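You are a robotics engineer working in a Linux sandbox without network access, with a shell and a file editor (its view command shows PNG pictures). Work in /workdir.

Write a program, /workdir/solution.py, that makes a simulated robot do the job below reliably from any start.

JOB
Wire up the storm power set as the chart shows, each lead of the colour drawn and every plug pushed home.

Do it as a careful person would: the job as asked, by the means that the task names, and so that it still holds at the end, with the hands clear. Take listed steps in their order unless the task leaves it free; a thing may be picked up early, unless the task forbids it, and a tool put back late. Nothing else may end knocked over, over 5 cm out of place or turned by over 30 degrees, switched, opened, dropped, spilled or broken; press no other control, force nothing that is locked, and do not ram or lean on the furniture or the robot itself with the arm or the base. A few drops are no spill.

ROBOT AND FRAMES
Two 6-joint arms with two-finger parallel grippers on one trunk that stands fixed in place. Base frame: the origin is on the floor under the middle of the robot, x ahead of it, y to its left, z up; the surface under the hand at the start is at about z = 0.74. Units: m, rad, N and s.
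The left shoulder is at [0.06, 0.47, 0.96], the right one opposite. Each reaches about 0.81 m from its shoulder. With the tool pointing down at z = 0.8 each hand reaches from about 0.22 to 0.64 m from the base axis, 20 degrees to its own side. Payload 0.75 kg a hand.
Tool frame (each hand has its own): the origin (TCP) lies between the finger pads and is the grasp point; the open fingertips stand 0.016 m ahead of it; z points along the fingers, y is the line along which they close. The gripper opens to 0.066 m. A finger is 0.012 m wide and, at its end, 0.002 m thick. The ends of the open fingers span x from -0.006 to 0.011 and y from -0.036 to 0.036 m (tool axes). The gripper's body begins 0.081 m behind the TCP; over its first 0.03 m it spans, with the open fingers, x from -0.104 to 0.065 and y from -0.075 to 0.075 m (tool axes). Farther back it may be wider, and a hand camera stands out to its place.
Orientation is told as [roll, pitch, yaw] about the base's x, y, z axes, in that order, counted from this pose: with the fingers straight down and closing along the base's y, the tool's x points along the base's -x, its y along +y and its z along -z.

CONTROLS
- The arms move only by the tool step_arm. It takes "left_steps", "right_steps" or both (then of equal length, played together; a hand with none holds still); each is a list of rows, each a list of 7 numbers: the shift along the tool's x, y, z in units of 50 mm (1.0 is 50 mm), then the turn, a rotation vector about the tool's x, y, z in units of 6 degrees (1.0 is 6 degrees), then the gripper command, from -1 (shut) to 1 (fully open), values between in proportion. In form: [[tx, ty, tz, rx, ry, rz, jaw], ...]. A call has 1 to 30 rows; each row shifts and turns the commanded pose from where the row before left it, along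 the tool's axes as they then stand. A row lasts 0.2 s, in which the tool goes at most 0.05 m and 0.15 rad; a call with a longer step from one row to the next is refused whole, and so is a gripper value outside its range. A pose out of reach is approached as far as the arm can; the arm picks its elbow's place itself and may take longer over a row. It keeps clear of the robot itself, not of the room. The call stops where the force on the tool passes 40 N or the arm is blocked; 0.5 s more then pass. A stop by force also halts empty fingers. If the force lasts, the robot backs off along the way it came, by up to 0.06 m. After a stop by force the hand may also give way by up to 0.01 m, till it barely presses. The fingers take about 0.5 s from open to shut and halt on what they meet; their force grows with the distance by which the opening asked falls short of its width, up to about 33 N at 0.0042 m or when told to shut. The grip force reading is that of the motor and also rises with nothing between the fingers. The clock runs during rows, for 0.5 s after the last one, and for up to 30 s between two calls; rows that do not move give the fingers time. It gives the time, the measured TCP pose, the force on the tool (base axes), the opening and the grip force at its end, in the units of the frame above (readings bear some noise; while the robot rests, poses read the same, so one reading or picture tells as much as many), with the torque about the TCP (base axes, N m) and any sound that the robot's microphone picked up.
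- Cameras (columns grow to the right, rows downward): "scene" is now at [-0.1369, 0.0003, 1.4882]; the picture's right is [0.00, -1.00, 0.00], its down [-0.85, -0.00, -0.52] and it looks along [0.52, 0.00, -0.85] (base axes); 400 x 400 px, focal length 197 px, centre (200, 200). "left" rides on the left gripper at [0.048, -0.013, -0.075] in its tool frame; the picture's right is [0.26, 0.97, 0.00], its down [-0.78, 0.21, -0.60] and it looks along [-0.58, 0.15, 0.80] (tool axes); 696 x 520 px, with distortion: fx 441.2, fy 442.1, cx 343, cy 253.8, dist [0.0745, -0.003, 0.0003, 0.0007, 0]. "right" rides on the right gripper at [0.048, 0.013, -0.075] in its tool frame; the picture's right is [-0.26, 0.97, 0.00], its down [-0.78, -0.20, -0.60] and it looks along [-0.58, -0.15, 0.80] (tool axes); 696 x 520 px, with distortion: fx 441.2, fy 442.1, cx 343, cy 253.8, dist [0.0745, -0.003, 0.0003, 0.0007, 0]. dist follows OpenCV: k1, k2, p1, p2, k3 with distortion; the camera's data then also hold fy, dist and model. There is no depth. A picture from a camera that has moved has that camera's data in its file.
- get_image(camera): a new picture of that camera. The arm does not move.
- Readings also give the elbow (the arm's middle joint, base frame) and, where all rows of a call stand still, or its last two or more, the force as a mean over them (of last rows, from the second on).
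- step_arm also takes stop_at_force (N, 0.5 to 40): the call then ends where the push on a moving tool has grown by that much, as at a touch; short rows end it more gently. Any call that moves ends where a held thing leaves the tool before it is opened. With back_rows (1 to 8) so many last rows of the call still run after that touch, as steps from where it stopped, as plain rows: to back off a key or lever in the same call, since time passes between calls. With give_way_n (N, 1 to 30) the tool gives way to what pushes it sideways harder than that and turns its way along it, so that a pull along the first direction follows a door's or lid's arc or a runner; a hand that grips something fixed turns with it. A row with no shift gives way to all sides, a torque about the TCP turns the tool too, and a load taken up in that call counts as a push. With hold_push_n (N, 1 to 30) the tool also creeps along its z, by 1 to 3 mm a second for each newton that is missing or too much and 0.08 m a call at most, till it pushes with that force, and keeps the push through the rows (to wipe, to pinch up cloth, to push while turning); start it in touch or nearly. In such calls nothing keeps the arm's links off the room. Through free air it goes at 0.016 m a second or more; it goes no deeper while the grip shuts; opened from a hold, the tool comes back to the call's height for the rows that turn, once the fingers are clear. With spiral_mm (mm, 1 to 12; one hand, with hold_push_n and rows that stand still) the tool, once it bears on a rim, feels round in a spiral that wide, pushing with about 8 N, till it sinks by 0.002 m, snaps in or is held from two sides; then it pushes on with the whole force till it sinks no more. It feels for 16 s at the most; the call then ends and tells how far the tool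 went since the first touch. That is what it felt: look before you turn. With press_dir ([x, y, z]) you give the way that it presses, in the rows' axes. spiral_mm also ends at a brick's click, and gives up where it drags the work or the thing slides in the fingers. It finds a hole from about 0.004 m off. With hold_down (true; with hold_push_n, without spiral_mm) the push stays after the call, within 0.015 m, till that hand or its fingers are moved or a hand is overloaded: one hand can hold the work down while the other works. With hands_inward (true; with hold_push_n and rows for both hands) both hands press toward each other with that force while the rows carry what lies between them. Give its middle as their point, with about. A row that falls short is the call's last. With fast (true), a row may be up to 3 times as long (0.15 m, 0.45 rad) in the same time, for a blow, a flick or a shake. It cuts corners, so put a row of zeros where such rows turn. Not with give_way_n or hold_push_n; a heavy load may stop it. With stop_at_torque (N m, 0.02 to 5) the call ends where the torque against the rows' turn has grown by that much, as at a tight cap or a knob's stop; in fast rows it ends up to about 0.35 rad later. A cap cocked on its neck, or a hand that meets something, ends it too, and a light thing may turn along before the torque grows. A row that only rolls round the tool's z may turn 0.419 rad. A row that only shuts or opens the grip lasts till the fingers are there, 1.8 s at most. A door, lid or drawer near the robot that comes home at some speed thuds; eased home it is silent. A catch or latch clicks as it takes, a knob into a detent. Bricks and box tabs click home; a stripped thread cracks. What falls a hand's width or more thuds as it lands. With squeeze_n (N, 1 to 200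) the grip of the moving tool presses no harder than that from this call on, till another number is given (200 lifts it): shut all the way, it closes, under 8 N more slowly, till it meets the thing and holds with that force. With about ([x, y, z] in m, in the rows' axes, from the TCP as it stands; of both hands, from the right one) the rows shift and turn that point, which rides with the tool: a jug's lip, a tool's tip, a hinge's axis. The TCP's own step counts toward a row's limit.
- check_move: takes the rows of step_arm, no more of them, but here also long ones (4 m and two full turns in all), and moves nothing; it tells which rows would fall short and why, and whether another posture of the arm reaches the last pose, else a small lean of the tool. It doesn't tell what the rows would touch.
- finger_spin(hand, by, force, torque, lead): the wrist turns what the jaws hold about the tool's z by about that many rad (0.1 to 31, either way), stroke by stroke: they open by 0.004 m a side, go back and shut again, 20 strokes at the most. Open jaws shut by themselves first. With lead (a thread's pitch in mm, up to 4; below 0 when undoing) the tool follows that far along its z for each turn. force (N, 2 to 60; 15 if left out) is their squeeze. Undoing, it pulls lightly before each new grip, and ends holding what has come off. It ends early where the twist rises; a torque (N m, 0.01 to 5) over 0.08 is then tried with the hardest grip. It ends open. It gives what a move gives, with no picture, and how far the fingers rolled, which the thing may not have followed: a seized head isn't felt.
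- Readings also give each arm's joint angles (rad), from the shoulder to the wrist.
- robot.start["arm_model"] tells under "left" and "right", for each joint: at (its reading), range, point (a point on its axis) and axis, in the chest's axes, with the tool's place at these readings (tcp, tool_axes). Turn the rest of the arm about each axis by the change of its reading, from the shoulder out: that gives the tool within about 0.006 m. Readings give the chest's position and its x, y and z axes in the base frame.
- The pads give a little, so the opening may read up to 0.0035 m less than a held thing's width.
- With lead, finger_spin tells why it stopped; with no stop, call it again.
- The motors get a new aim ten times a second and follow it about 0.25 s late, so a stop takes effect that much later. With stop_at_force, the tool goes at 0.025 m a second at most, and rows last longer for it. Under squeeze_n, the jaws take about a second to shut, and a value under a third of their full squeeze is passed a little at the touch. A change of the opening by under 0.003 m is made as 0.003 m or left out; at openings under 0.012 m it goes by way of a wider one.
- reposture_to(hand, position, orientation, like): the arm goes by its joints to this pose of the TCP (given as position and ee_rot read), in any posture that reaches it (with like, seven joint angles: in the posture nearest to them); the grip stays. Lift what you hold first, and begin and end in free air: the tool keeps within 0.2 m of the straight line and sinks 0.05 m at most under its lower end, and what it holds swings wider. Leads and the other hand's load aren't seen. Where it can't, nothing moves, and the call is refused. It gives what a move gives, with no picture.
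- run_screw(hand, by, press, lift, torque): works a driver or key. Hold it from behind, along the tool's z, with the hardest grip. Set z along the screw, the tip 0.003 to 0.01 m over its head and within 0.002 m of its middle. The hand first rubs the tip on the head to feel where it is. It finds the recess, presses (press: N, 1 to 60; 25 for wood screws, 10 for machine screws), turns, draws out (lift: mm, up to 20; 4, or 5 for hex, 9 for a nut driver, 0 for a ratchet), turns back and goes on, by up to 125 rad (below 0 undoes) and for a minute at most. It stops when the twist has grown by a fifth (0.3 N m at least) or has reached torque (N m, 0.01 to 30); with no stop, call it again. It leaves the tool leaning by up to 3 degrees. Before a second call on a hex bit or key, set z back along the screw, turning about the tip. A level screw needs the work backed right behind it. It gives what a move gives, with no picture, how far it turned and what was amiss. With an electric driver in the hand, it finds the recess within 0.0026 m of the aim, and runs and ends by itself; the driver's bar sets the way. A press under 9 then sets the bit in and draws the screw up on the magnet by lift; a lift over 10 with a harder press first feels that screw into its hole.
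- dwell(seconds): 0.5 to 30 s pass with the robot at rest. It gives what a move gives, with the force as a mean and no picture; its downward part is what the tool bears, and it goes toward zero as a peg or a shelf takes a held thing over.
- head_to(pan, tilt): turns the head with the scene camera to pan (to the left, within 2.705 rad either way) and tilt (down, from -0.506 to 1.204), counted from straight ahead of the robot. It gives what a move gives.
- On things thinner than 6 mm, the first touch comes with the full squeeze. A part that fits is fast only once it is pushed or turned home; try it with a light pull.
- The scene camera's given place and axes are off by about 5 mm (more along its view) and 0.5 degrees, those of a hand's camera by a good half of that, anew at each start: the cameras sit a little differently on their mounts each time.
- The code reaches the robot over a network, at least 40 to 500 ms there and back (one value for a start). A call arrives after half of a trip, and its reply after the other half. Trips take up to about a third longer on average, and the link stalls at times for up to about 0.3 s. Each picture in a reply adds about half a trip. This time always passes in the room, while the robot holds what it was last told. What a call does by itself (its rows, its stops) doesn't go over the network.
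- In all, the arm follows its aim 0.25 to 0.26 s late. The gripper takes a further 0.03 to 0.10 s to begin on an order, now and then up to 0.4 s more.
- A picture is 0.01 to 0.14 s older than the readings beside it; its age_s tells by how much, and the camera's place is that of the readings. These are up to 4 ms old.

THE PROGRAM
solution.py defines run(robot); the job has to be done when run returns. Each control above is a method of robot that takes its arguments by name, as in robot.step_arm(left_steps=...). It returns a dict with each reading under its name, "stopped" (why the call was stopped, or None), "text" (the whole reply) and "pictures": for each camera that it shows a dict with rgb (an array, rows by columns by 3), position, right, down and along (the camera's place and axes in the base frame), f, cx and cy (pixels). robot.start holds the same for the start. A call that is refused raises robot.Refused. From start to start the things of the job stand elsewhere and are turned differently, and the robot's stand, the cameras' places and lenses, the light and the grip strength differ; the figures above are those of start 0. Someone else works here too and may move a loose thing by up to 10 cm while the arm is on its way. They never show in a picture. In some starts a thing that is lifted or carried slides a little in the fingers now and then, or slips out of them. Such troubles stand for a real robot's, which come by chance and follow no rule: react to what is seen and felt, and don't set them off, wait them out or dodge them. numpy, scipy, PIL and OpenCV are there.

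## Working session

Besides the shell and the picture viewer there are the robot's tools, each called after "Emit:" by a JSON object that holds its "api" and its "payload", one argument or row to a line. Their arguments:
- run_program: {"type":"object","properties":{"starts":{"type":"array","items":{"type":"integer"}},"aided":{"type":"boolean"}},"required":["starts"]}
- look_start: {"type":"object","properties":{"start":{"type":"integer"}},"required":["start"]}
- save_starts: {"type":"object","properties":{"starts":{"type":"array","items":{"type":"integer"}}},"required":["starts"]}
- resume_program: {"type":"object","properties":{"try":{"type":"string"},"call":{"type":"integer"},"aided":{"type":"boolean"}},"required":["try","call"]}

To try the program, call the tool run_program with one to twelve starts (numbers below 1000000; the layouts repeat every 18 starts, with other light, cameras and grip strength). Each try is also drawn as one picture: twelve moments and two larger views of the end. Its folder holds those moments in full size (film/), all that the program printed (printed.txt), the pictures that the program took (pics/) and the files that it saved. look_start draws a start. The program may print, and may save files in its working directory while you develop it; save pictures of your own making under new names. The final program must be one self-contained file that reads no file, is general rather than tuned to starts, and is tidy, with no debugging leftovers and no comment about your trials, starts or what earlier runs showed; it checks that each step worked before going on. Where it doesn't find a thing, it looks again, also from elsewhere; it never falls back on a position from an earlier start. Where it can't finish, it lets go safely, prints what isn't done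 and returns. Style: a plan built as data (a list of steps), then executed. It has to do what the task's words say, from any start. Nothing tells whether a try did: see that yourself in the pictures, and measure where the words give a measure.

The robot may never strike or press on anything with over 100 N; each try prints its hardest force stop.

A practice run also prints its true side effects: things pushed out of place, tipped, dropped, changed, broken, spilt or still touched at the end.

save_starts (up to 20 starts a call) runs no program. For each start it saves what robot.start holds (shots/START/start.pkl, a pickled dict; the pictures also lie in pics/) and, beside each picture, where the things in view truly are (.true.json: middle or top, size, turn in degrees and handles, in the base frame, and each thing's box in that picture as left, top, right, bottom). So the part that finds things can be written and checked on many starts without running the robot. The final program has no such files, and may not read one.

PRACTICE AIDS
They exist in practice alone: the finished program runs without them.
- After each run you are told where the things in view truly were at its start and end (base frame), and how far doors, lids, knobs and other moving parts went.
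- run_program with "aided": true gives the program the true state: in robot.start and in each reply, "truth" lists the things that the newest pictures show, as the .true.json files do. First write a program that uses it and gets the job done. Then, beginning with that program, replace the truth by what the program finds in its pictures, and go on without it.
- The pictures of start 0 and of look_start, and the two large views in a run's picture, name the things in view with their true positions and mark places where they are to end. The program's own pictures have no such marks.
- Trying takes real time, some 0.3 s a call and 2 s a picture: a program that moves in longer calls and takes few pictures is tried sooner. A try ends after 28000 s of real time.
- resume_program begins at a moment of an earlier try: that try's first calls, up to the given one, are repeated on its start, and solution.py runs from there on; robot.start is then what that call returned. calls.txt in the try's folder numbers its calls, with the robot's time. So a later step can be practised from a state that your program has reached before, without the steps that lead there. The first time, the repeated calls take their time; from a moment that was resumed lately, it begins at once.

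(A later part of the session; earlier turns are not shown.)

```bash
cd /workdir; cat src/e_hand.py src/f_cell.py src/g_grasp.py
```

```text
# ---------------------------------------------------------------- moving an arm

class Trouble(Exception):
    """A step didn't work as meant."""


class Hand:
    """One arm, moved along paths of joint angles. Sag and friction leave each joint short of its
    aim by an amount that depends on the way it last went; that is added in advance."""

    FULL, LIGHT, TIGHT = 0.066, 0.009, 0.005
    STIFFNESS = np.array([170, 300, 400, 82, 200, 13])
    SAG = 1e-3 * np.array([0, -22.7, -6.8, -0.8, 0, 1])
    FRICTION = 1e-3 * np.array([2.4, 18.3, 7.5, 1.5, 3.5, 2.5])

    def __init__(self, robot, name):
        self.robot, self.name, self.side = robot, name, 1 if name == "left" else -1
        self.chain = Chain(robot.start, name)
        self.way, self.bias = np.ones(6), np.zeros(6)
        self.opening, self.adrift, self.snapped, self.pops = self.FULL, True, False, 0
        self.grasp = self.held = None
        self.grips = 0
        self.take(robot.start)
        self.aim = self.q.copy()

    def take(self, reply):
        self.reply = reply
        read = pose(reply[self.name + "_position"], turned(*reply[self.name + "_ee_rot"]) @ DOWN)
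        self.q = self.chain.refine(read, np.array(reply[self.name + "_joint angles"])[JOINTS], 1, 1e-3)
        self.width = reply[self.name + "_grip_width"]
        heard = str(reply.get("heard"))
        if "snap" in heard or "pop" in heard:
            self.snapped = heard.rfind("snap") > heard.rfind("pop")
        self.pops += heard.count("pop")
        if reply.get("heard") and heard != "snap": say("HEARD", heard)  #D
        self.force = np.array(reply.get(self.name + "_mean force", reply[self.name + "_contact_force"]))

    def anchor(self, q):
        """Go to q by an absolute command, so that the aim is known exactly again."""
        T = self.chain.forward(q)
        angles = Rotation.from_matrix(T[:3, :3] @ DOWN).as_euler("xyz")
        try:
            self.take(self.robot.reposture_to(hand=self.name, position=T[:3, 3].tolist(),
                                              orientation=angles.tolist(), like=np.insert(q, 2, 0).tolist()))
        except self.robot.Refused:
            return
        self.adrift = bool(self.reply["stopped"]) or np.abs(self.q - q).max() > 0.1
        self.aim, self.bias = self.q.copy() if self.adrift else q.copy(), np.zeros(6)

    def play(self, aims, pace=1.0, rest=1, **options):
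        """Send the aims as rows, then rest for some rows. Raises Trouble where the arm is stopped."""
        rows, now, jaw = [], self.chain.forward(self.aim), 2 * self.opening / self.FULL - 1
        for aim in aims:
            arc = [self.chain.forward(q) for q in np.linspace(self.aim, aim, 5)]
            span = 4 * np.max([[norm(d[:3]) / 0.044, norm(d[3:]) / 0.13] for d in map(gap, arc[1:], arc)])
            count = int(max(span, np.abs(aim - self.aim).max() / 0.14) / pace) + 1
            for q in np.linspace(self.aim, aim, count + 1)[1:]:
                then = self.chain.forward(q)
                step, now = inverse(now) @ then, then
                rows.append([*(step[:3, 3] / 0.05).tolist(), *np.degrees(rotvec(step[:3, :3]) / 6).tolist(), jaw])
            self.aim = np.array(aim)
        rows += [[0, 0, 0, 0, 0, 0, jaw]] * rest
        for first in range(0, len(rows), 30):
            try:
                self.take(self.robot.step_arm(**{self.name + "_steps": rows[first:first + 30]}, **options))
            except self.robot.Refused as refusal:
                self.reply = dict(self.reply, stopped=str(refusal))
            short = any("out of reach" in key for key in self.reply)
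            if self.reply["stopped"] or short:
                self.aim, self.adrift = self.aim_for(self.q, 0), True
                raise Trouble(f"the {self.name} arm stopped: {self.reply['stopped'] or 'out of reach'}")

    def aim_for(self, q, way):
        """The aim that leaves the joints at q when they come from that way. The shoulder's load grows with the reach."""
        load = np.ones(6)
        load[1] = norm((self.chain.forward(q)[:3, 3] - self.chain.points[1])[:2]) / 0.45
        return q + self.bias + load * (self.SAG + way * self.FRICTION)

    def follow(self, path, pace=1.0, learn=0.5):
        """Move through the joint angles of the path, and learn that share of the miss at its end."""
        aims, before = [], self.q
        for before, q in zip([self.q] + path, path):
            way = np.where(abs(q - before) > 0.0008, np.sign(q - before), self.way)
            if np.any(way != self.way):
                aims.append(self.aim_for(before, way))
            self.way = way
            aims.append(self.aim_for(q, way))
        self.play(aims, pace)
        note("follow", hand=self.name, path=path, q=self.q, aim=self.aim, before=before, way=self.way, bias=self.bias.copy(), learn=learn)  #D
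        driven = ((self.q - before) * self.way > 0.001) | (abs(path[-1] - before) > 0.003)
        self.bias += learn * np.where(driven, path[-1] - self.q, 0).clip(-0.02, 0.02)

    def press(self, q, force, lever):
        """Aim past q by what makes the soft joints exert the force at that lever from the TCP."""
        torques = self.chain.forward(q, True)[1].T @ np.r_[force, cross(lever, force)]
        self.play([self.aim_for(q, self.way) + torques / self.STIFFNESS], pace=0.2, rest=2)

    def ease(self, q):
        """Aim so that the arm, standing near q, neither pushes nor pulls."""
        self.play([self.aim_for(q, 0)], pace=0.3)

    def grip(self, opening, **options):
        self.opening = min(opening, self.FULL)
        self.grips += 1
        self.play([], rest=3, **options)

    def holds_plug(self):
        return self.opening <= self.LIGHT and self.width > 0.0102


# ---------------------------------------------------------------- the work place

def skin(box):
    """Points over the surface of a box."""
    spans = [np.linspace(a, b, int((b - a) / 0.014) + 2) for a, b in np.reshape(box, (3, 2))]
    points = grid(*spans).reshape(-1, 3)
    return points[np.any((points == box[0::2]) | (points == box[1::2]), axis=1)]


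HAND_SKIN = np.vstack([skin(np.array(box)) for box in HAND_BOXES])
FINGER_SKIN = np.linspace(FINGER[:4], FINGER[4:], 7).reshape(-1, 3)
PLUG_SKIN = skin(np.array([-0.038, 0.016, -0.007, 0.007, -0.007, 0.007]))


def plug_box(name):
    """Box round the plug in a socket, as in DEVICES."""
    return [-0.04, 0, SOCKETS[name].y - 0.008, SOCKETS[name].y + 0.008, HALF_HEIGHT]


def fingers(points, width):
    return [(points + [0, width / 2, 0]) * [1, side, 1] for side in (-1, 1)]


class Cell:
    """The two arms before the row of devices: looking, keeping clear and getting about."""

    def __init__(self, robot):
        self.robot = robot
        self.hands = {name: Hand(robot, name) for name in ("left", "right")}
        self.cal, self.greys, self.plugged = None, {}, set()

    def tool(self, hand):
        return self.cal.tool(hand.name, hand.q)

    def in_row(self, point):
        return carry(inverse(self.cal.row()), point)

    def joints(self, hand, T):
        """Joint readings for the tool pose T, if it lies well within the arm's range and off the robot's stand."""
        q = self.cal.joints(hand.name, T)
        if q is None or hand.chain.margin(q) < 0.08 or q[4] < 0.12 or not 0.3 < q[2] < 2.5:
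            return None
        read = hand.chain.forward(q)
        height = read[2, 3] - TABLE_Z
        stand = 0.244 + 0.081 * read[0, 2] + 0.017 * abs(read[0, 1]) - 0.14 * height - max(height - 0.08, 0)
        return q if read[0, 3] > stand else None

    def clearance(self, T, width, but=None, held=None):
        """Least distance of the gripper from the devices and the plugs in them (but for one), and of
        its body from the table. The fingers and a held plug, whose place is better known, are allowed more."""
        boxes = np.vstack([DEVICES] + [plug_box(name) for name in self.plugged - {but}])
        load = [] if held is None else [carry(held.T, PLUG_SKIN)]
        points = carry(inverse(self.cal.row()) @ T, np.vstack([HAND_SKIN] + fingers(FINGER_SKIN, width) + load))
        x, y, z = points.T[:, :, None]
        out = [np.maximum(boxes[:, 0] - x, x - boxes[:, 1]), np.maximum(boxes[:, 2] - y, y - boxes[:, 3]), z - boxes[:, 4]]
        apart = (norm(np.maximum(out, 0), axis=0) + np.minimum(np.max(out, 0), 0)).min(1)
        body = len(HAND_SKIN)
        return min(apart[:body].min(), apart[body:].min() + 0.005, z[:body].min() + SOCKET_HEIGHT)

    def line(self, hand, goal, q=None):
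        """Joint path along which the tool goes straight to the goal."""
        q = hand.q if q is None else q
        start, path = self.cal.tool(hand.name, q), []
        way = gap(goal, start)
        for part in np.linspace(0, 1, int(max(norm(way[:3]) / 0.025, norm(way[3:]) / 0.1)) + 2)[1:]:
            q = self.joints(hand, blend(start, goal, part))
            path += [] if q is None else [q]
        if q is None:
            raise Trouble(f"out of the {hand.name} arm's reach")
        return path

    def travel(self, hand, goal):
        """Take the tool to a pose in free air, by a way that keeps clear of the devices and over the leads."""
        end = self.joints(hand, goal)
        if end is None:
            raise Trouble(f"out of the {hand.name} arm's reach")
        start, width = self.tool(hand), max(hand.width, hand.opening)
        room = min(0.032, *(self.clearance(T, width, held=hand.held) for T in (start, goal))) - 0.002
        floor = min(start[2, 3], goal[2, 3], self.cal.table() + 0.09) - 0.006
        back, best = -self.cal.row()[:3, 0], None
        for away, up in ((0, 0), (0.03, 0.02), (0.06, 0.03), (0, 0.07), (0.1, 0.05), (0.06, 0.12), (0.14, 0.12)):
            for ends in ([start], [goal], [start, goal]) if up else ([],):
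                stops = [self.joints(hand, shifted(T, away * back + [0, 0, up])) for T in ends]
                path = [q for q in stops if q is not None] + [end]
                poses = [self.cal.tool(hand.name, q) for a, b in zip([hand.q] + path, path)
                         for q in np.linspace(a, b, int(np.abs(b - a).max() / 0.12) + 4)]
                spare = min(min(self.clearance(T, width, held=hand.held) - room, T[2, 3] - floor) for T in poses)
                if spare >= 0:
                    return hand.follow(path)
                if best is None or spare > best[0]:
                    best = spare, path
        if best[0] + max(room, 0.004) < 0:
            raise Trouble(f"no clear way for the {hand.name} arm")
        hand.follow(best[1])

    @staticmethod
    def rest_pose(hand):
        return tool_pose([0.27, 0.53 * hand.side, 0.99], yaw=0.2 * hand.side)

    def park(self, hand):
        if norm(self.tool(hand)[:3, 3] - self.rest_pose(hand)[:3, 3]) > 0.04:
            self.travel(hand, self.rest_pose(hand))
        if hand.adrift:
            hand.anchor(hand.chain.solve(self.rest_pose(hand)))

    def shift(self, hand, goal, learn=0.5):
        """Take the tool straight to a pose nearby, gently."""
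        hand.follow(self.line(hand, goal), 0.6, learn)

    def use(self, name):
        """The named hand, with the other one out of its way."""
        self.park(self.hands["right" if name == "left" else "left"])
        return self.hands[name]

    def look(self, hand):
        """A picture from the hand's camera, placed by the calibration, with the fingers masked."""
        view = View(self.robot.get_image(camera=hand.name)["pictures"][hand.name])
        view.hand, view.q, view.width = hand.name, hand.q, hand.width
        view.mount = inverse(hand.chain.forward(hand.q)) @ view.read
        self.place(view)
        for finger in fingers(FINGER, hand.width):
            view.hide(carry(view.tool, finger), 3)
        self.mark_table(view)
        note("look", view=view, x=self.cal.x.copy(), row=self.cal.first_row)  #D
        return view

    def place(self, view):
        view.tool = self.cal.tool(view.hand, view.q)
        view.T = self.cal.camera(view.hand, view.q, view.mount)

    def table_grid(self, centre=None, reach=0.0, step=0.001):
        """Places before the devices at a lying plug's height: all of them, or those round a centre."""
        (x0, x1), (y0, y1) = TABLE_SPAN
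        if centre is not None:
            x, y, _ = self.in_row(centre)
            x0, x1, y0, y1 = x - reach, x + reach, y - reach, y + reach
        places = grid(np.arange(x0, x1, step), np.arange(y0, y1, step), [HALF_HEIGHT - SOCKET_HEIGHT])
        return carry(self.cal.row(), places[:, :, 0])

    def mark_table(self, view):
        """Note which pixels the devices leave free, and the table's colour among them."""
        view.table = np.ones_like(view.free)
        for x0, x1, y0, y1, top in DEVICES:
            corners = grid([x0, x1], [y0, y1], [-SOCKET_HEIGHT, top]).reshape(-1, 3)
            view.table *= 1 - view.hull(carry(self.cal.row(), corners))
        for name in self.plugged:
            view.table *= 1 - view.hull(carry(self.cal.socket(name), PLUG_SKIN))
        pixels = view.project(self.table_grid(step=0.004)[25:-15])
        values = sample(view.rgb, pixels)[sample(view.free * view.table, pixels) > 0.99]
        if len(values) > 200:
            self.greys[view.hand] = np.percentile(values, 55, axis=0).clip(20).astype(np.float32)
        view.grey = self.greys.get(view.hand, np.full(3, 140, np.float32))

    def sight_sockets(self, view, names, reach):
        """Measure those of the named sockets that the view shows, and calibrate on them."""
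        found = {}
        for name in names:
            guess = self.cal.socket(name)
            if norm(guess[:3, 3] - view.T[:3, 3]) > 0.36 or not view.sees(guess[:3, 3]):
                continue
            guess, score = spot_socket(view, SOCKETS[name], guess, reach)
            if score > 0.7 and view.sees(carry(guess, grid([0], [-0.01, 0.01], [-0.01, 0.01]))).all():
                fit = fit_socket(view, SOCKETS[name], guess, [0.02] * 3 + [0.1] * 2)
                if fit and fit[2] > 0.9:
                    found[name] = fit[:2]
        if found:
            self.cal.add(view, found)
            self.place(view)
        note("sockets", found=found, x=self.cal.x.copy())  #D
        return found

    def facing(self, hand, point, distance, dip, yaw=0.0, roll=0.0):
        """Tool pose from which the camera sees the point between the fingers, looking down by dip."""
        ray = np.array([-0.64, 0, 0.77])
        R = tool_pose([0, 0, 0], np.pi / 2 - dip - np.arcsin(0.64), yaw + heading(self.cal.row()), roll)[:3, :3]
        return pose(point - R @ (distance * ray + [0.048, 0, -0.075]), R)

    def find_devices(self):
        """Park both arms and find the row in the scene picture."""
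        for hand in self.hands.values():
            rest = hand.chain.solve(self.rest_pose(hand))
            hand.anchor(rest)
            if hand.adrift:
                hand.follow([rest])
        for pan, tilt in ((0, 0.95), (0, 0.75), (0.3, 0.9), (-0.3, 0.9)):
            self.robot.head_to(pan=pan, tilt=tilt)
            row = find_row(View(self.robot.get_image(camera="scene")["pictures"]["scene"]))
            if row is not None:
                self.cal = Calibration({name: hand.chain for name, hand in self.hands.items()}, row)
                return
        raise Trouble("the charge controller is not in sight")

    def viewpoint(self, hand, y, distance, dip, yaw=0.0, roll=0.0, room=0.025):
        """A reachable pose like the one wished for, to look at the place y on the socket line."""
        point = carry(self.cal.row(), [0, y, 0])
        ahead = point - hand.chain.points[1]
        wish, easy = np.array([distance, dip, yaw, roll]), [distance + 0.04, 0.5, np.arctan2(ahead[1], ahead[0]), 0]
        for part in (0, 0.35, 0.7, 1):
            goal = self.facing(hand, point, *(wish + part * (easy - wish)))
            if self.joints(hand, goal) is not None and self.clearance(goal, hand.FULL) > room:
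                return goal
        return None

    def calibrate(self, name):
        """Look at the sockets from several sides, beginning with those that have no twin."""
        hand, known = self.use(name), False
        for y, distance, dip, yaw, roll in ((0.02, 0.26, 0.6, -0.3, 0), (0.215, 0.22, 0.55, 0.3, 0),
                                            (0.385, 0.19, 0.7, 0, 0.25), (0.06, 0.2, 0.65, -0.8, 0),
                                            (0.02, 0.19, 0.5, -0.1, -0.3)):
            side = hand.side
            goal = self.viewpoint(hand, y * side, distance, dip, yaw * side, roll * side, 0.025 if known else 0.06)
            if goal is not None:
                self.travel(hand, goal)
                view = self.look(hand)
                known = known or bool(self.sight_sockets(view, ["lamp", "LAMP", "FAN", "fan"], 0.06))
                if known:
                    self.sight_sockets(view, SOCKETS, 0.025)
        if not known:
            raise Trouble(f"the {name} camera doesn't find the sockets")


# ---------------------------------------------------------------- choosing a grasp

# The hand's tilt toward the pin, its lean sideways and its turn from the pin's heading.
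Grasp = namedtuple("Grasp", "hand tilt lean turn")
TILTS = (0.35, 0.43, 0.27, 0.5, 0.2, 0.57, 0.12, 0.64)
HOVER = pose([0, 0, -0.08])
RELAY_COST = {"banana": 2.0, "barrel": 2.0, "usb": 3.0}


def grip_pose(tilt, lean=0.0, turn=0.0, width=2 * HALF_HEIGHT):
    """Pose of the tool in the axes of a lying plug, with the fingertips just over the table."""
    T = tool_pose(BODY_MIDDLE - [0.001, 0, 0], tilt, turn, lean)
    tips = grid([-0.006, 0.006], [-width / 2, width / 2], [0.016]).reshape(-1, 3) @ T[:3, :3].T
    return T @ pose([0, 0, (HALF_HEIGHT - 0.0005 + tips[:, 2].min()) / -T[2, 2]])


def opening_for(kind):
    return 2 * KINDS[kind].half_width + 0.016


def lying_flat(T):
    return lying_at(carry(T, BODY_MIDDLE), heading(T))


def cheapest(*options):
    return min(options, key=lambda option: option[0])


class Planner(Cell):
    """Which hand is to hold a plug in which way. Options are rated by a cost; inf if impossible."""

    def strain(self, hand, poses, width, but=None):
        """Cost of the tool's poses near the limits of the arm and near the devices."""
        cost = 0.0
        for T in poses:
            q = self.joints(hand, T)
            if q is None:
                return np.inf
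            cost = max(cost, 2 * max(0.6 - q[2], 0) + 3 * max(0.3 - q[4], 0))
        room = min(self.clearance(T, width, but) for T in poses)
        return cost + 100 * max(0.009 - room, 0) if room > 0.003 else np.inf

    def grasp_cost(self, grasp, T, kind):
        tool = lying_flat(T) @ grip_pose(*grasp[1:])
        askew = 2 * abs(grasp.lean) + 4 * grasp.lean ** 2 + 2.5 * abs(np.sin(grasp.turn))
        return askew + self.strain(grasp.hand, [tool, tool @ HOVER], opening_for(kind))

    def best_roll(self, hand, held, name):
        """Cost and roll about the pin with which a plug, held so in the tool's axes, best goes in."""
        kind, best = SOCKETS[name].kind, (np.inf, 0.0)
        for roll in (0,) if kind == "usb" else (0, 0.15, -0.15, 0.3, -0.3, 0.45, -0.45, 0.6, -0.6):
            if 1.5 * abs(roll) < best[0]:
                poses = [self.cal.socket(name) @ pose(place, turned(roll)) @ inverse(held)
                         for place in ([0, 0, 0], [-0.055, 0, 0], [-0.065, 0, 0.04])]
                cost = 1.5 * abs(roll) + self.strain(hand, poses, 2 * KINDS[kind].half_width + 0.008, name)
                best = cheapest(best, (cost, roll))
        return best

    def holds(self, name):
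        """The hands and tilts with which the socket can be served, with their costs."""
        options = [(2 * abs(tilt - TILTS[0]) + self.best_roll(hand, inverse(grip_pose(tilt)), name)[0], hand, tilt)
                   for hand in self.hands.values() for tilt in TILTS]
        return sorted((option for option in options if option[0] < np.inf), key=lambda option: option[0])

    def best_lean(self, hand, tilt, turn, T, kind, limit=np.inf):
        """Cost and grasp, with the lean and the slight turn that suit a plug lying at T best."""
        best = limit, None
        for skew in (0, 0.3, -0.3):
            for lean in (0, 0.1, -0.1, 0.2, -0.2, 0.3, -0.3, 0.45, -0.45):
                if 2 * abs(lean) + 4 * lean ** 2 + 2.5 * abs(np.sin(skew)) < best[0]:
                    grasp = Grasp(hand, tilt, lean, turn + skew)
                    best = cheapest(best, (self.grasp_cost(grasp, T, kind), grasp))
        return best if best[1] else (np.inf, None)

    def direct_grasp(self, T, kind, holds, limit=np.inf):
        """Cost and grasp for a plug lying at T that serves to plug it in."""
        best = np.inf, None
        for cost, hand, tilt in holds:
            more, grasp = self.best_lean(hand, tilt, 0.0, T, kind, min(best[0], limit) - cost)
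            best = cheapest(best, (cost + more, grasp))
        return best

    def best_place(self, grasp, kind, places, limit=np.inf, leans=(0, 0.2, -0.2)):
        """Cost, pose and grasp for laying a plug, held by the grasp, at one of the rated places."""
        best = limit, None, None
        for cost, T in places:
            for lean in leans:
                if cost + 2 * abs(lean) + 4 * lean ** 2 < best[0]:
                    held = Grasp(grasp.hand, grasp.tilt, lean, np.pi * round(grasp.turn / np.pi))
                    best = cheapest(best, (cost + self.grasp_cost(held, T, kind), T, held))
        return best if best[2] else (np.inf, None, None)

    def relay_grasp(self, T, kind, places):
        """Cost and grasp for a plug lying at T that serves to lay it down at one of the places."""
        best = np.inf, None
        for turn in (0, np.pi):
            for tilt in (0.2, 0.0, 0.4, -0.2, 0.6):
                for hand in self.hands.values():
                    cost, grasp = self.best_lean(hand, tilt, turn, T, kind, best[0])
                    if grasp:
                        cost += 0.3 * abs(tilt - 0.2) + 0.1 * turn
                        best = cheapest(best, (cost + self.best_place(grasp, kind, places, best[0] - cost)[0], grasp))
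        return best
```

```bash
cd /workdir; cat src/h_fetch.py
```

```text
# ---------------------------------------------------------------- finding, picking up and laying down

# Where the fingers come down on successive tries: shift along the plug, and room beside it.
FOOTINGS = [(0, 0.016), (0, 0.008), (0.006, 0.008), (-0.006, 0.008), (0, 0.004), (0.006, 0.022), (-0.006, 0.022)]


class Finder(Planner):
    """Keeps track of the loose plugs, and of the places where taking one has failed."""

    def __init__(self, robot):
        super().__init__(robot)
        self.loose, self.last_seen = [], {}
        self.failures, self.at_work = [], np.zeros(3)

    def open_ends(self, lead):
        return [name for name in lead.ends if name not in self.plugged]

    def span(self, lead, point):
        """How far the point is from the lead's end that is plugged in."""
        return max([norm(point - self.cal.socket(end)[:3, 3]) for end in lead.ends if end in self.plugged], default=0)

    def socket_for(self, lead, kind, wish):
        """The lead's open socket that takes this kind of plug; the wished one if that does."""
        names = [name for name in self.open_ends(lead) if SOCKETS[name].kind == kind]
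        return names[0] if names and wish not in names else wish

    def owner(self, plug):
        """The lead of the plug's colour; of two, the one on whose side it lies, and rather an unfinished one."""
        y = self.in_row(middle(plug))[1]
        return max((lead for lead in LEADS if lead.colour == plug.colour),
                   key=lambda lead: y * lead.side + 0.24 * bool(self.open_ends(lead)))

    def failures_at(self, plug):
        return sum(norm(point - middle(plug)) < 0.02 for point in self.failures)

    def merit(self, plug):
        return plug.score - 0.07 * self.failures_at(plug)

    def plugs_of(self, lead):
        own = [plug for plug in self.loose if self.owner(plug) == lead and self.span(lead, middle(plug)) < LEAD_SPAN + 0.1]
        return sorted(own, key=self.merit, reverse=True)[:len(self.open_ends(lead))]

    def remember(self, plugs):
        """Add the plugs to the known ones, keeping the better of two sightings of the same."""
        for plug in plugs:
            same = [p for p in self.loose if p.colour == plug.colour and norm(middle(p) - middle(plug)) < 0.02]
            if all(p.score < plug.score for p in same):
                self.forget(plug.colour, middle(plug), 0.02)
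                self.loose.append(plug)
            if plug.score > 0.75:
                self.last_seen[self.owner(plug)] = middle(plug)

    def forget(self, colour, centre, reach):
        self.loose = [p for p in self.loose if p.colour != colour or norm(middle(p) - centre) > reach]

    def overview(self, hand, y, colours, turn=0.0):
        """Look down on the table near y along the row, and note the plugs of these colours."""
        for x, height in ((-0.27, 0.19), (-0.22, 0.19), (-0.17, 0.17), (-0.2, 0.13)):
            goal = self.cal.row() @ tool_pose([x, y, height - SOCKET_HEIGHT], -0.05, turn)
            if self.joints(hand, goal) is not None and self.clearance(goal, hand.FULL) > 0.02:
                hand.opening = hand.FULL
                self.travel(self.use(hand.name), goal)
                view = self.look(hand)
                self.sight_sockets(view, set(SOCKETS) - self.plugged, 0.015)
                for colour in colours:
                    found = find_plugs(view, colour, self.table_grid())
                    note("found", colour=colour, plugs=[tuple(p) for p in found])  #D
                    self.remember(found)
                return

    def survey(self, name):
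        hand = self.hands[name]
        for y in (-0.06, 0.11, 0.28, 0.45):
            self.overview(hand, y * hand.side, KINDS_OF)

    def search(self, lead):
        """Look for a loose plug of the lead, from near its last known place outward."""
        last = self.in_row(self.last_seen.get(lead, self.cal.socket(lead.ends[1])[:3, 3]))[1]
        for turn in (0, 0.7, -0.7):
            for away in (0, 0.15, -0.15, 0.3, -0.3):
                y = np.clip(last + away, -0.5, 0.5)
                self.overview(self.hands["left" if y + self.cal.row()[1, 3] > 0 else "right"], y, [lead.colour], turn)
                say("search", lead.ends, turn, away, ["%.2f" % self.merit(p) for p in self.plugs_of(lead)])  #D
                if any(self.merit(plug) > (0.62 if turn == 0 else 0.5) for plug in self.plugs_of(lead)):
                    return
        if not self.plugs_of(lead):
            raise Trouble(f"no loose {lead.colour} plug in sight")

    def cover(self, lead, plug):
        """How far the plug lies inside the bow that the lead makes once it is plugged in."""
        x, y, _ = self.in_row(middle(plug))
        a, b = (SOCKETS[name].y for name in lead.ends)
        return np.clip(1.2 - np.hypot(x / (0.29 - 0.45 * abs(a - b)), (2 * y - a - b) / (abs(a - b) + 0.06)), 0, 0.4)

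    def lead_order(self):
        """The order in which the finished leads come to lie least on the plugs of the others."""
        plugs = {lead: self.plugs_of(lead) for lead in LEADS}
        covers = {(a, b): sum(self.cover(a, plug) for plug in plugs[b]) for a, b in permutations(LEADS, 2)}
        return min(permutations(LEADS), key=lambda order: sum(covers[pair] for pair in combinations(order, 2)))


class Fetcher(Finder):
    """Gets a loose plug into a hand, or back onto the table."""

    def choose(self, lead):
        """The lead's plug to go on with, and its socket. The outer socket is served first and, unless that
        is much harder, with the plug nearer the devices, so that the lead doesn't cross itself."""
        if not any(self.merit(plug) > 0.6 for plug in self.plugs_of(lead)):
            self.search(lead)
        plugs, names = self.plugs_of(lead), self.open_ends(lead)[::-1]
        plugs = [plug for plug in plugs if plug.score > plugs[0].score - 0.2]
        plugs.sort(key=lambda plug: (plug.kind != "usb", -self.in_row(middle(plug))[0]))
        holds = {name: self.holds(name) for name in names}

        def rated(order):
            pairs = [(plug, self.socket_for(lead, plug.kind, name)) for plug, name in zip(plugs, order)]
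            return [(min(self.direct_grasp(plug.T, SOCKETS[name].kind, holds[name], 4)[0], 4), plug, name)
                    for plug, name in pairs]

        straight, crossed = rated(names), rated(names[::-1])
        pairs = crossed[::-1] if sum(o[0] for o in crossed) + 1.5 < sum(o[0] for o in straight) else straight
        say("choose", [("%.2f %.1f" % (p.score, c), p.kind, (self.in_row(middle(p))[:2] * 1e3).round(), n) for c, p, n in pairs])  #D
        plug = min((option[1] for option in pairs), key=self.failures_at)
        return plug, self.socket_for(lead, plug.kind, names[0])

    def places_for(self, lead, plug, name=None):
        """Free places for laying the plug down, with their costs, the best first. If a socket is named,
        places from which the plug can be taken for that one, even if its lead swings it aside."""
        others = np.reshape([middle(p) for p in self.loose if norm(middle(p) - middle(plug)) > 0.012], (-1, 3))
        options = []
        for place in grid([-0.11, -0.15, -0.19], np.arange(-0.44, 0.45, 0.04), [HALF_HEIGHT - SOCKET_HEIGHT]).reshape(-1, 3):
            point = carry(self.cal.row(), place)
            if self.span(lead, point) < LEAD_SPAN and place[1] * lead.side >= 0.05 * abs(lead.side):
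                cost = 60 * max(0.06 - norm(others - point, axis=1).min(initial=1), 0) + 4 * norm(point - middle(plug))
                options += [(cost + 0.5 * abs(turn), lying_at(point, heading(plug.T) + turn))
                            for turn in (0, 0.5, -0.5, 1, -1, 1.7, -1.7, 2.5, -2.5)]
        options.sort(key=lambda option: option[0])
        if name is None:
            return options[:200]
        holds = self.holds(name)
        grasps = {hand: Grasp(hand, tilt, 0, 0) for cost, hand, tilt in holds[::-1] if cost < holds[0][0] + 1.5}.values()
        swings = [np.eye(4)] + [pose([0.025, 0, 0], turned(yaw=yaw)) for yaw in (0.6, -0.6)]
        rated, best = [], np.inf
        for cost, T in options:
            for weight, swing in zip((2, 0.4, 0.4), swings):
                if cost < best + 1.2:
                    cost += weight * min([self.grasp_cost(grasp, T @ swing, plug.kind) for grasp in grasps] + [3])
            if cost < best + 1.2:
                best = min(best, cost)
                rated.append((cost, T))
        return sorted(((cost - best, T) for cost, T in rated), key=lambda option: option[0])[:40]

    def grasp_for(self, lead, plug, name):
        """A grasp that serves to plug the plug in, or, if that is too awkward, to lay it down better."""
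        holds = self.holds(name)
        if not holds:
            raise Trouble(f"no hand reaches {name}")
        cost, grasp = self.direct_grasp(plug.T, plug.kind, holds)
        detour = holds[0][0] + RELAY_COST[plug.kind]
        if cost > detour:
            more, relay = self.relay_grasp(plug.T, plug.kind, self.places_for(lead, plug, name))
            say("direct %.2f relay %.2f" % (cost, detour + more))  #D
            grasp = relay if detour + more < cost else grasp
        if grasp is None:
            raise Trouble(f"the {plug.colour} plug lies out of reach")
        return grasp

    def close_in(self, lead, plug, name, felt):
        """Bring a hand over the plug and measure it from there. Gives the grasp, the plug and its socket."""
        grasp = None
        for _ in range(5):
            plug = plug._replace(kind=SOCKETS[name].kind)
            self.at_work = middle(plug)
            grasp = grasp or self.grasp_for(lead, plug, name)
            hand = self.use(grasp.hand.name)
            hand.opening = hand.FULL
            self.travel(hand, lying_flat(plug.T) @ grip_pose(*grasp[1:]) @ HOVER)
            found = find_plugs(self.look(hand), plug.colour, self.table_grid(middle(plug), 0.1), [plug])
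            note("found", colour=plug.colour, plugs=[tuple(p) for p in found], wanted=tuple(plug))  #D
            self.forget(plug.colour, middle(plug), 0.03)
            self.remember(found)
            found = [p for p in found if self.owner(p) == lead]
            if not found:
                raise Trouble(f"the {plug.colour} plug isn't where it was")
            seen = min(found, key=lambda p: norm(middle(p) - middle(plug)) - 0.1 * p.score)
            moved, turn = norm(middle(seen) - middle(plug)), abs(wrap(heading(seen.T) - heading(plug.T)))
            socket = name if felt and moved < 0.03 else self.socket_for(lead, seen.kind, name)
            say("near", hand.name, np.round(grasp[1:], 2), seen.kind, "%.2f moved %.0f turn %.2f" % (seen.score, moved * 1e3, turn), self.in_row(middle(seen)) * 1e3, np.degrees(heading(seen.T)).round())  #D
            if socket == name and moved < 0.015 and turn < 0.25 and self.grasp_cost(grasp, seen.T, plug.kind) < np.inf:
                return grasp, seen._replace(kind=plug.kind), name
            grasp, plug, name = None, seen, socket
        raise Trouble(f"the {plug.colour} plug doesn't keep its place")

    def on_table(self, T):
        """The pose of a plug that lies flat at the place of T."""
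        return shifted(lying_flat(T), [0, 0, self.cal.table() + HALF_HEIGHT - carry(T, BODY_MIDDLE)[2]])

    def lower(self, hand, goal):
        """Come down on a pose along the fingers; the first stages teach the joints' lag."""
        for back, learn in ((0.036, 0.8), (0.025, 0.6), (0.017, 0.5), (0, 0)):
            self.shift(hand, goal @ pose([0, 0, -back]), learn)
            say("  lower", gap(self.tool(hand), goal @ pose([0, 0, -back]))[:3] * 1e3)  #D

    def pick(self, grasp, plug):
        """Grip the lying plug and lift it. Its width in the fingers tells its kind. Where that has failed
        before, the fingers come down closer to it and farther along it, to miss a lead in the way."""
        hand, width = grasp.hand, 2 * KINDS[plug.kind].half_width
        along, room = FOOTINGS[self.failures_at(plug) % len(FOOTINGS)]
        hand.opening = width + room
        goal = self.on_table(plug.T) @ pose([along, 0, 0]) @ grip_pose(*grasp[1:])
        self.lower(hand, goal)
        say("down", gap(self.tool(hand), goal) * 1e3, hand.force)  #D
        hand.grip(hand.LIGHT, squeeze_n=10)
        say("gentle %.1f" % (hand.width * 1e3), hand.reply[hand.name + "_finger_force"])  #D
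        if hand.width > width + 0.0005:
            self.shift(hand, goal @ pose([0, 0, -0.006]), 0)
            say("lifted %.1f" % (hand.width * 1e3))  #D
        hand.grip(hand.TIGHT, squeeze_n=200)
        kinds = [kind for kind in KINDS_OF[plug.colour] if -0.0027 < hand.width - 2 * KINDS[kind].half_width < 0.0003]
        say("width %.1f" % (hand.width * 1e3), kinds, hand.reply[hand.name + "_finger_force"])  #D
        self.forget(plug.colour, middle(plug), 0.015)
        if not kinds:
            self.look(hand)  #D
            if hand.holds_plug():
                self.remember([plug])
            raise Trouble(f"the fingers didn't close on the {plug.colour} plug alone")
        hand.grasp = grasp._replace(turn=np.pi * round(grasp.turn / np.pi))
        hand.held = plug._replace(kind=kinds[0], T=inverse(pose([along, 0, 0]) @ grip_pose(grasp.tilt, 0, hand.grasp.turn)))
        self.shift(hand, goal @ HOVER)
        self.check_grip(hand)

    @staticmethod
    def check_grip(hand):
        if not hand.holds_plug():
            raise Trouble(f"the {hand.held.colour} plug slipped out of the fingers")

    def lay_down(self, hand, lead, name=None, tip=0.0):
        """Lay the held plug on the table: if a socket is named, so that it can be taken for that one.
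        With tip, the hand leans so far that the plug rolls onto its next face."""
        plug, T = hand.held._replace(T=self.tool(hand) @ hand.held.T, score=0.8), None
        for wish, leans in ((name, [tip] if tip else (0, 0.2, -0.2)), (None, (0, 0.2, -0.2, 0.4, -0.4))):
            if T is None:
                _, T, grasp = self.best_place(hand.grasp, plug.kind, self.places_for(lead, plug, wish), leans=leans)
        if T is None:
            raise Trouble(f"no place to lay the {lead.colour} plug down")
        say("lay down", self.in_row(carry(T, BODY_MIDDLE)) * 1e3, np.degrees(heading(T)).round(), grasp[1:])  #D
        goal, plug = T @ grip_pose(*grasp[1:]), plug._replace(T=T)
        self.travel(hand, goal @ HOVER)
        self.check_grip(hand)
        self.lower(hand, shifted(goal, [0, 0, 0.001]))
        self.let_go(hand)
        self.remember([plug])
        return plug

    def let_go(self, hand):
        """Open a little and draw the fingers back."""
        hand.grasp = hand.held = None
        hand.grip(max(hand.opening, hand.width + 0.013, 0.025))
        self.withdraw(hand)

    def withdraw(self, hand):
        """Move the tool back along its fingers or else upward, as far as the arm allows."""
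        now = self.tool(hand)
        for goal in (now @ HOVER, shifted(now, [0, 0, 0.07]), shifted(now, [0.02, 0, 0.05]), now @ pose([0, 0, -0.04])):
            if self.joints(hand, goal) is not None:
                return self.shift(hand, goal)
```

```bash
cd /workdir; cat src/i_insert.py src/j_review.py src/z_plan.py; cat dev/build.sh dev/tap.py
```

```text
# ---------------------------------------------------------------- plugging in

PATIENCE = 4000
HELD = [0.003, 0.003, 0.003, 0.02, 0.08, 0.02]

# The tip's way to the hole: depth, share of the miss that is learnt, whether to look; then the aims of the tries.
APPROACH = [(-0.042, 0.8, False), (-0.029, 0.6, True), (-0.017, 0.5, True), (-0.01, 0.4, False), (-0.004, 0.4, False)]
ASIDES = 0.001 * np.array([(0, 0.5), (0, 1.7), (-1.3, 0.5), (1.3, 0.5), (0, -0.7), (-1.2, 2), (1.2, 2), (0, 0.5)])


# How a plug was brought to its socket: the grasp, the plug in the tool's axes, its roll and the socket as then seen.
Seat = namedtuple("Seat", "grasp held roll socket")


def tip_of(plug):
    return carry(plug.T, [KINDS[plug.kind].pin_length, 0, 0])


def fit_near(view, plug, starts, spread):
    """The best fit of a plug that is off the table, from several starting shifts."""
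    steps, windows = (any_steps, (2, 1.5, 1, 0.7, 0.4)) if plug.colour == "white" else (colour_steps, (3, 2, 1.2, 0.7, 0.4))
    fits = [fit_plug(view, plug._replace(T=plug.T @ nudge(start)), spread, windows, steps) for start in starts]
    return max(fits, key=lambda fit: fit.score)


class Wirer(Fetcher):
    """Puts held plugs into their sockets."""

    def __init__(self, robot):
        super().__init__(robot)
        self.seats, self.lead = {}, None

    def see_held(self, hand):
        """Measure how the plug sits in the fingers. Gives the picture, with the plug and fingers masked."""
        view = self.look(hand)
        view.free[:] = 1
        guess = hand.held._replace(T=view.tool @ hand.held.T)
        fit = fit_near(view, guess, grid([-0.002, 0.002], [0], [-0.002, 0, 0.002], [0], [0], [0]).reshape(-1, 6), HELD)
        if fit.score < 0.65:
            starts = grid([-0.007, 0, 0.007], [0], [-0.004, 0, 0.004], [0], [-0.2, 0, 0.2], [0]).reshape(-1, 6)
            fit = max(fit, fit_near(view, guess, starts, HELD), key=lambda fit: fit.score)
        d = inverse(guess.T) @ fit.T  #D
        say("  held %.2f" % fit.score, (carry(d, [KINDS[fit.kind].pin_length, 0, 0]) - [KINDS[fit.kind].pin_length, 0, 0]) * 1e3, np.degrees(rotvec(d[:3, :3])), "w %.1f" % (hand.width * 1e3))  #D
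        note("held", held=tuple(fit._replace(T=inverse(view.tool) @ fit.T)), guess=tuple(hand.held))  #D
        if fit.score > 0.45:
            fit = fit._replace(T=inverse(view.tool) @ fit.T)
            along = fit.T[:3, 0] * [1, 0, 1] / norm(fit.T[[0, 2], 0])
            across = np.array([0, np.sign(fit.T[1, 1]), 0])
            R = np.column_stack([along, across, cross(along, across)])
            hand.held = fit._replace(T=pose(tip_of(fit) - KINDS[fit.kind].pin_length * along, R))
        for finger in fingers(FINGER, hand.width):
            view.hide(carry(view.tool, finger + [0, hand.held.T[1, 3], 0]), 3)
        for part in PARTS[hand.held[:2]]:
            view.hide(carry(view.tool @ hand.held.T, part), 4)
        return view

    def see_socket(self, view, name, guess):
        """The socket's pose, with its place as this picture shows it, where it does."""
        fit = fit_socket(view, SOCKETS[name], guess, [0.003] * 3 + [0.01] * 2)
        if fit: say("  socket %.2f" % fit[2], gap(fit[0], guess)[:3] * 1e3, np.sqrt(np.diag(fit[1])[:3]) * 1e3)  #D
        return pose(fit[0][:3, 3], guess[:3, :3]) if fit and fit[2] > 0.8 else guess

    def tool_at(self, hand, socket, depth):
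        """Tool pose at which the held plug's tip is that deep in the socket."""
        return socket @ pose([depth - KINDS[hand.held.kind].pin_length, 0, 0]) @ inverse(hand.held.T)

    def tip_in(self, hand, socket):
        return carry(inverse(socket) @ self.tool(hand), tip_of(hand.held))

    def line_up(self, hand, name, roll, aside, stages):
        """Bring the tip before the hole in ever shorter steps that all go forward, since such steps
        stop most exactly. Gives the socket's pose, set aside by that much and rolled as the plug is."""
        socket, offset = self.cal.socket(name), pose([0, *aside], turned(roll))
        for depth, learn, look in stages:
            self.shift(hand, self.tool_at(hand, socket @ offset, depth), learn)
            self.check_grip(hand)
            if look:
                socket = self.see_socket(self.see_held(hand), name, socket)
            say("  at", depth * 1e3, self.tip_in(hand, socket) * 1e3, hand.force)  #D
        note("lined", name=name, socket=socket, held=tuple(hand.held), roll=roll, aside=aside, tip=self.tip_in(hand, socket))  #D
        return socket @ offset

    def push(self, hand, socket, depth, force):
        """Aim the tip at that depth and push along the hole with that force besides. Gives the depth reached."""
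        q = self.cal.joints(hand.name, self.tool_at(hand, socket, depth))
        hand.press(q, force * socket[:3, 0], self.tool(hand)[:3, :3] @ tip_of(hand.held))
        say("  push", force, self.tip_in(hand, socket) * 1e3, np.degrees(rotvec((inverse(socket) @ self.tool(hand) @ hand.held.T)[:3, :3])), hand.force, hand.snapped)  #D
        note("push", depth=depth, force=force, tip=self.tip_in(hand, socket), f=hand.force)  #D
        return self.tip_in(hand, socket)[0]

    def feel_in(self, hand, socket):
        """Ease the tip into the hole as far as the catch, so lightly that a miss doesn't turn the plug in the fingers."""
        catch, depth, force = min(KINDS[hand.held.kind].pin_length - 0.0055, 0.008), self.tip_in(hand, socket)[0], 2
        while depth < catch and force < (9 if depth < 0.003 else 18):
            last, depth = depth, self.push(hand, socket, max(depth + (0.0015 if depth < 0.003 else 0.004), 0), force)
            force += 3 * (depth < last + 0.001)
        return depth >= catch

    def push_home(self, hand, socket):
        """Push the plug along the hole as it lies in it, ever harder, until it snaps in."""
        socket = socket @ pose(self.tip_in(hand, socket) * [0, 0.7, 0.7])
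        with suppress(Trouble):
            for force in (10, 17, 23, 28, 32, 36, 40, 45, 50):
                if not hand.snapped and (force < 30 or norm(hand.force) < 34):
                    self.push(hand, socket, KINDS[hand.held.kind].pin_length - 0.003, force)
        if not hand.snapped: self.look(hand); note("pushed", socket=socket, held=tuple(hand.held), snapped=hand.snapped)  #D

    def pull_back(self, hand, socket):
        """Draw the held plug out of the socket; the pop that this may give means no harm."""
        pops = hand.pops
        for _ in range(2):
            if self.tip_in(hand, socket)[0] > -0.015:
                self.shift(hand, self.tool_at(hand, socket, -0.028), 0)
        hand.pops = pops

    def leave(self, hand, name, socket):
        """Take the push off a plug that is home, and let go of it."""
        self.plugged.add(name)
        home = self.tool_at(hand, socket, KINDS[hand.held.kind].pin_length)
        hand.grasp = hand.held = None
        hand.ease(self.cal.joints(hand.name, home))
        self.let_go(hand)
        say("  in", name)  #D

    def insert(self, hand, name, roll, stages=APPROACH):
        """Plug in the plug that is held before the socket; on a miss aim a little aside."""
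        for aside in ASIDES:
            socket, hand.snapped, stages = self.line_up(hand, name, roll, aside, stages), False, APPROACH[2:]
            self.seats[name] = Seat(hand.grasp, hand.held, roll, socket)
            say("  enter", self.tip_in(hand, socket) * 1e3, aside)  #D
            if self.feel_in(hand, socket):
                self.push_home(hand, socket)
            if hand.snapped:
                return self.leave(hand, name, socket)
            say("  MISSED", name)  #D
            self.pull_back(hand, socket)
        raise Trouble(f"the plug doesn't go into {name}")

    def plug_in(self, lead, plug, name):
        """Put the plug into its socket, if need be by way of a better place on the table. It comes down
        well before the socket, clear of the leads beside that."""
        for relays in range(4):
            say("=====", name)  #D
            grasp, plug, name = self.close_in(lead, plug, name, felt=relays > 0)
            hand = grasp.hand
            self.pick(grasp, plug)
            name = self.socket_for(lead, hand.held.kind, name)
            on_side = hand.held.kind != SOCKETS[name].kind
            if hand.grasp.turn == 0 and grasp.tilt > 0.1 and not on_side:
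                self.see_held(hand)
                cost, roll = self.best_roll(hand, hand.held.T, name)
                say("  for", name, "cost %.2f roll %.2f" % (cost, roll))  #D
                if cost < 2.5:
                    before = self.tool_at(hand, self.cal.socket(name) @ pose(R=turned(roll)), -0.055)
                    self.travel(hand, shifted(before, [0, 0, 0.04]))
                    return self.insert(hand, name, roll)
            plug = self.lay_down(hand, lead, name, tip=on_side * 0.75 * (-1) ** relays)
        raise Trouble(f"no grasp of the {lead.colour} plug serves for {name}")

    def set_aside(self, hand):
        """Lay a plug that is still in the hand on the table, backing away from the sockets first."""
        if hand.held is not None:
            self.last_seen[self.lead] = carry(self.tool(hand), middle(hand.held))
            if hand.holds_plug():
                depth = self.in_row(carry(self.tool(hand), tip_of(hand.held)))[0]
                if depth > -0.03:
                    self.shift(hand, shifted(self.tool(hand), -(depth + 0.04) * self.cal.row()[:3, 0]), 0)
                self.lay_down(hand, self.lead)

    def recover(self):
        """After a mishap: get both hands empty and into free air."""
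        for hand in self.hands.values():
            for _ in range(2):
                with suppress(Trouble):
                    self.set_aside(hand)
            with suppress(Trouble):
                if hand.opening <= hand.LIGHT or self.tool(hand)[2, 3] < self.cal.table() + 0.07:
                    self.let_go(hand)
            with suppress(Trouble):
                if hand.adrift:
                    self.park(hand)

    def connect(self, lead):
        """Plug in the open ends of the lead, trying anew after each mishap."""
        self.lead, mishaps = lead, 0
        while self.open_ends(lead):
            if max(hand.reply["clock"] for hand in self.hands.values()) > PATIENCE:
                raise Trouble("this is taking too long")
            plug, name = self.choose(lead)
            try:
                self.plug_in(lead, plug, name)
            except Trouble:
                say("TROUBLE", __import__("sys").exc_info()[1])  #D
                self.failures.append(self.at_work)
                mishaps += 1
                if mishaps == 7:
                    raise
                self.recover()


# ---------------------------------------------------------------- checking the work

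# What a look at a socket shows: how far its plug stands out, and how much that speaks against its being home.
Finding = namedtuple("Finding", "out doubt")
SEATED = [0.003, 0.0015, 0.0004, 0.3, 0.02, 0.08]


class Checker(Wirer):
    """Makes sure that the plugs are still home, since handling one lead may pull at another."""

    def __init__(self, robot):
        super().__init__(robot)
        self.grips_at_review, self.pressed = 0, set()

    def examine(self, view, name):
        """The finding for a socket in the picture; None if it is empty."""
        socket, guess, free = SOCKETS[name], self.cal.socket(name), view.free
        if spot_socket(view, socket, guess, 0.005)[1] > 0.89:
            return None
        for part in PARTS[socket.colour, socket.kind][:2]:
            view.hide(carry(guess, part), 6)
        rings = fit_socket(view, socket, guess, [0.001, 0.003, 0.003, 0.01, 0.01])
        home = pose(rings[0][:3, 3], guess[:3, :3]) if rings and rings[2] > 0.75 else guess
        view.free = free
        view.hide(carry(home, ring(0, 0.0125)), 1)
        starts = grid([0, -0.005, -0.01], [0], [0], [0], [0], [0, 0.2, -0.2]).reshape(-1, 6)
        fit = max((fit_plug(view, Plug(socket.colour, socket.kind, home @ nudge(start), 0), SEATED, (2, 1.5, 1, 0.7))
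                   for start in starts), key=lambda fit: fit.score)
        view.free, off = free, inverse(home) @ fit.T
        say("  examine", name, "%.2f x %.1f yaw %.0f" % (fit.score, off[0, 3] * 1e3, np.degrees(heading(off))))  #D
        if fit.score < 0.35:
            return Finding(0.0, 1.5)
        return Finding(max(-off[0, 3] - 0.001, 0), max(-off[0, 3] / 0.003, abs(heading(off)) / 0.18))

    def inspect(self):
        """Findings for all sockets that a plug has been brought to."""
        findings = dict.fromkeys(self.seats, Finding(0.0, 1.0))
        for y in (-0.385, -0.215, -0.06, 0.06, 0.215, 0.385):
            hand = self.hands["left" if y > 0 else "right"]
            names, goal = [name for name in self.seats if abs(SOCKETS[name].y - y) < 0.05], self.viewpoint(hand, y, 0.19, 0.9)
            if names and goal is not None:
                self.use(hand.name).opening = hand.FULL
                self.travel(hand, goal)
                view = self.look(hand)
                note("inspect")  #D
                findings.update({name: self.examine(view, name) for name in names})
        return findings

    def press_again(self, name, out, amiss):
        """Grip the plug in the socket as it was held, and push it. If it looks amiss and yet doesn't
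        snap, plug it in anew. Gives whether it snapped at the push."""
        grasp, held, roll, socket = self.seats[name]
        hand, goal = self.use(grasp.hand.name), socket @ pose([-out, 0, 0]) @ inverse(held.T)
        say("===== again", name, out, amiss)  #D
        self.lead, hand.opening = LEAD_OF[name], opening_for(held.kind)
        self.travel(hand, goal @ HOVER)
        self.lower(hand, goal)
        hand.grip(hand.LIGHT, squeeze_n=10)
        hand.grip(hand.TIGHT, squeeze_n=200)
        say("width %.1f" % (hand.width * 1e3))  #D
        self.plugged.discard(name)
        hand.grasp, hand.held, hand.snapped = grasp, held, False
        self.check_grip(hand)
        self.push_home(hand, socket)
        snapped = hand.snapped
        if snapped or not amiss:
            self.leave(hand, name, socket)
        else:
            self.pull_back(hand, socket)
            self.insert(hand, name, roll, APPROACH[1:])
        self.pressed.add(name)
        return snapped

    def review(self):
        """If anything was handled since the last review, look at all the sockets. Plugs that look amiss
        are pressed again; so are the others, until each pop that was heard is accounted for."""
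        hands = self.hands.values()
        if self.grips_at_review == sum(hand.grips for hand in hands):
            return
        findings = self.inspect()
        self.grips_at_review, pops = sum(hand.grips for hand in hands), sum(hand.pops for hand in hands)
        for hand in hands:
            hand.pops = 0
        for name in [name for name, finding in findings.items() if finding is None]:
            say("  EMPTY", name)  #D
            pops -= name in self.plugged
            self.plugged.discard(name)
            self.last_seen[LEAD_OF[name]] = self.seats.pop(name).socket[:3, 3]
        for name in sorted(self.seats, key=lambda name: -findings[name].doubt):
            amiss = name not in self.plugged or findings[name].doubt > 1 and name not in self.pressed
            if amiss or pops > 0:
                try:
                    pops -= self.press_again(name, findings[name].out, amiss)
                except Trouble:
                    say("TROUBLE", __import__("sys").exc_info()[1])  #D
                    self.recover()

    def stand_clear(self):
        self.recover()
        for hand in self.hands.values():
            hand.opening = hand.FULL
            self.park(hand)


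# ---------------------------------------------------------------- the plan

SETTING_UP = [("find_devices",), ("calibrate", "left"), ("survey", "left"), ("calibrate", "right"), ("survey", "right")]
ROUNDS = 5


def wiring(leads):
    """Later rounds only have work to do where the review finds a socket empty or a lead was left undone."""
    return ([("connect", lead) for lead in leads] + [("review",)]) * ROUNDS + [("stand_clear",)]


def attempt(worker, action, *arguments):
    """Carry out one step; if it fails, get the hands free. Gives whether it worked."""
    say("#####", action, arguments, max(h.reply["clock"] for h in worker.hands.values()))  #D
    try:
        getattr(worker, action)(*arguments)
        return True
    except Exception as trouble:
        say("FAILED", trouble if isinstance(trouble, Trouble) else __import__("traceback").format_exc())  #D
        print(f"Step {action} failed: {trouble}")
        with suppress(Exception):
            worker.recover()
        return False


def run(robot):
    robot = Tap(robot)  #D
    worker = Checker(robot)
    if any(all(attempt(worker, *step) for step in SETTING_UP) for _ in range(2)):
        for step in wiring(worker.lead_order()):
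            attempt(worker, *step)
    missing = [name for name in SOCKETS if name not in worker.plugged]
    print(f"Not done: no plug is home in {', '.join(missing)}." if missing else "All twelve plugs are home.")
    say("END", missing, max(h.reply["clock"] for h in worker.hands.values()))  #D
#!/bin/bash
# build.sh [experiment file]: development build; build.sh final: tidy build
cd /workdir
if [ "$1" = final ]; then cat src/head.py src/[a-z]_*.py | grep -v '#D$' > solution.py
elif [ -n "$1" ]; then cat src/head.py dev/tap.py src/[a-z]_*.py $1 > solution.py
else cat src/head.py dev/tap.py src/[a-z]_*.py > solution.py; fi
python3 -m py_compile solution.py && python3 dev/names.py && wc -l solution.py
import pickle as _pk, time as _tm
_N=[0]
def _put(o):
    with open('tap.pkl','ab') as f: _pk.dump(o,f)
def note(tag,**k):
    if 'view' in k: k['view']={a:b for a,b in vars(k['view']).items() if a not in('rgb','soft','free','table','likeness')}
    _put(dict(tag=tag,n=_N[0],**k))
def say(*a):
    with open('log.txt','a') as f: print('[%d]'%_N[0],*a,file=f)
np.set_printoptions(precision=2,suppress=True,linewidth=200)
CAP=[1100]
class TimeUp(Exception): pass
class Tap:
    clock=0
    def __init__(s,r):
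        s.r=r; s.start=r.start; s.Refused=r.Refused; s.truth=r.start.get('truth'); note('start',reply={k:v for k,v in r.start.items() if k!='pictures'})
    def __getattr__(s,m):
        def f(**k):
            if s.clock>CAP[0]: raise TimeUp()
            try: r=getattr(s.r,m)(**k)
            except s.Refused as e: say('REFUSED',m,e); raise
            s.clock=r.get('clock',s.clock); _N[0]+=1; s.truth=r.get('truth',s.truth)
            note('call',m=m,k=k,reply={a:b for a,b in r.items() if a!='pictures'},cpu=_tm.process_time()); return r
        return f
```

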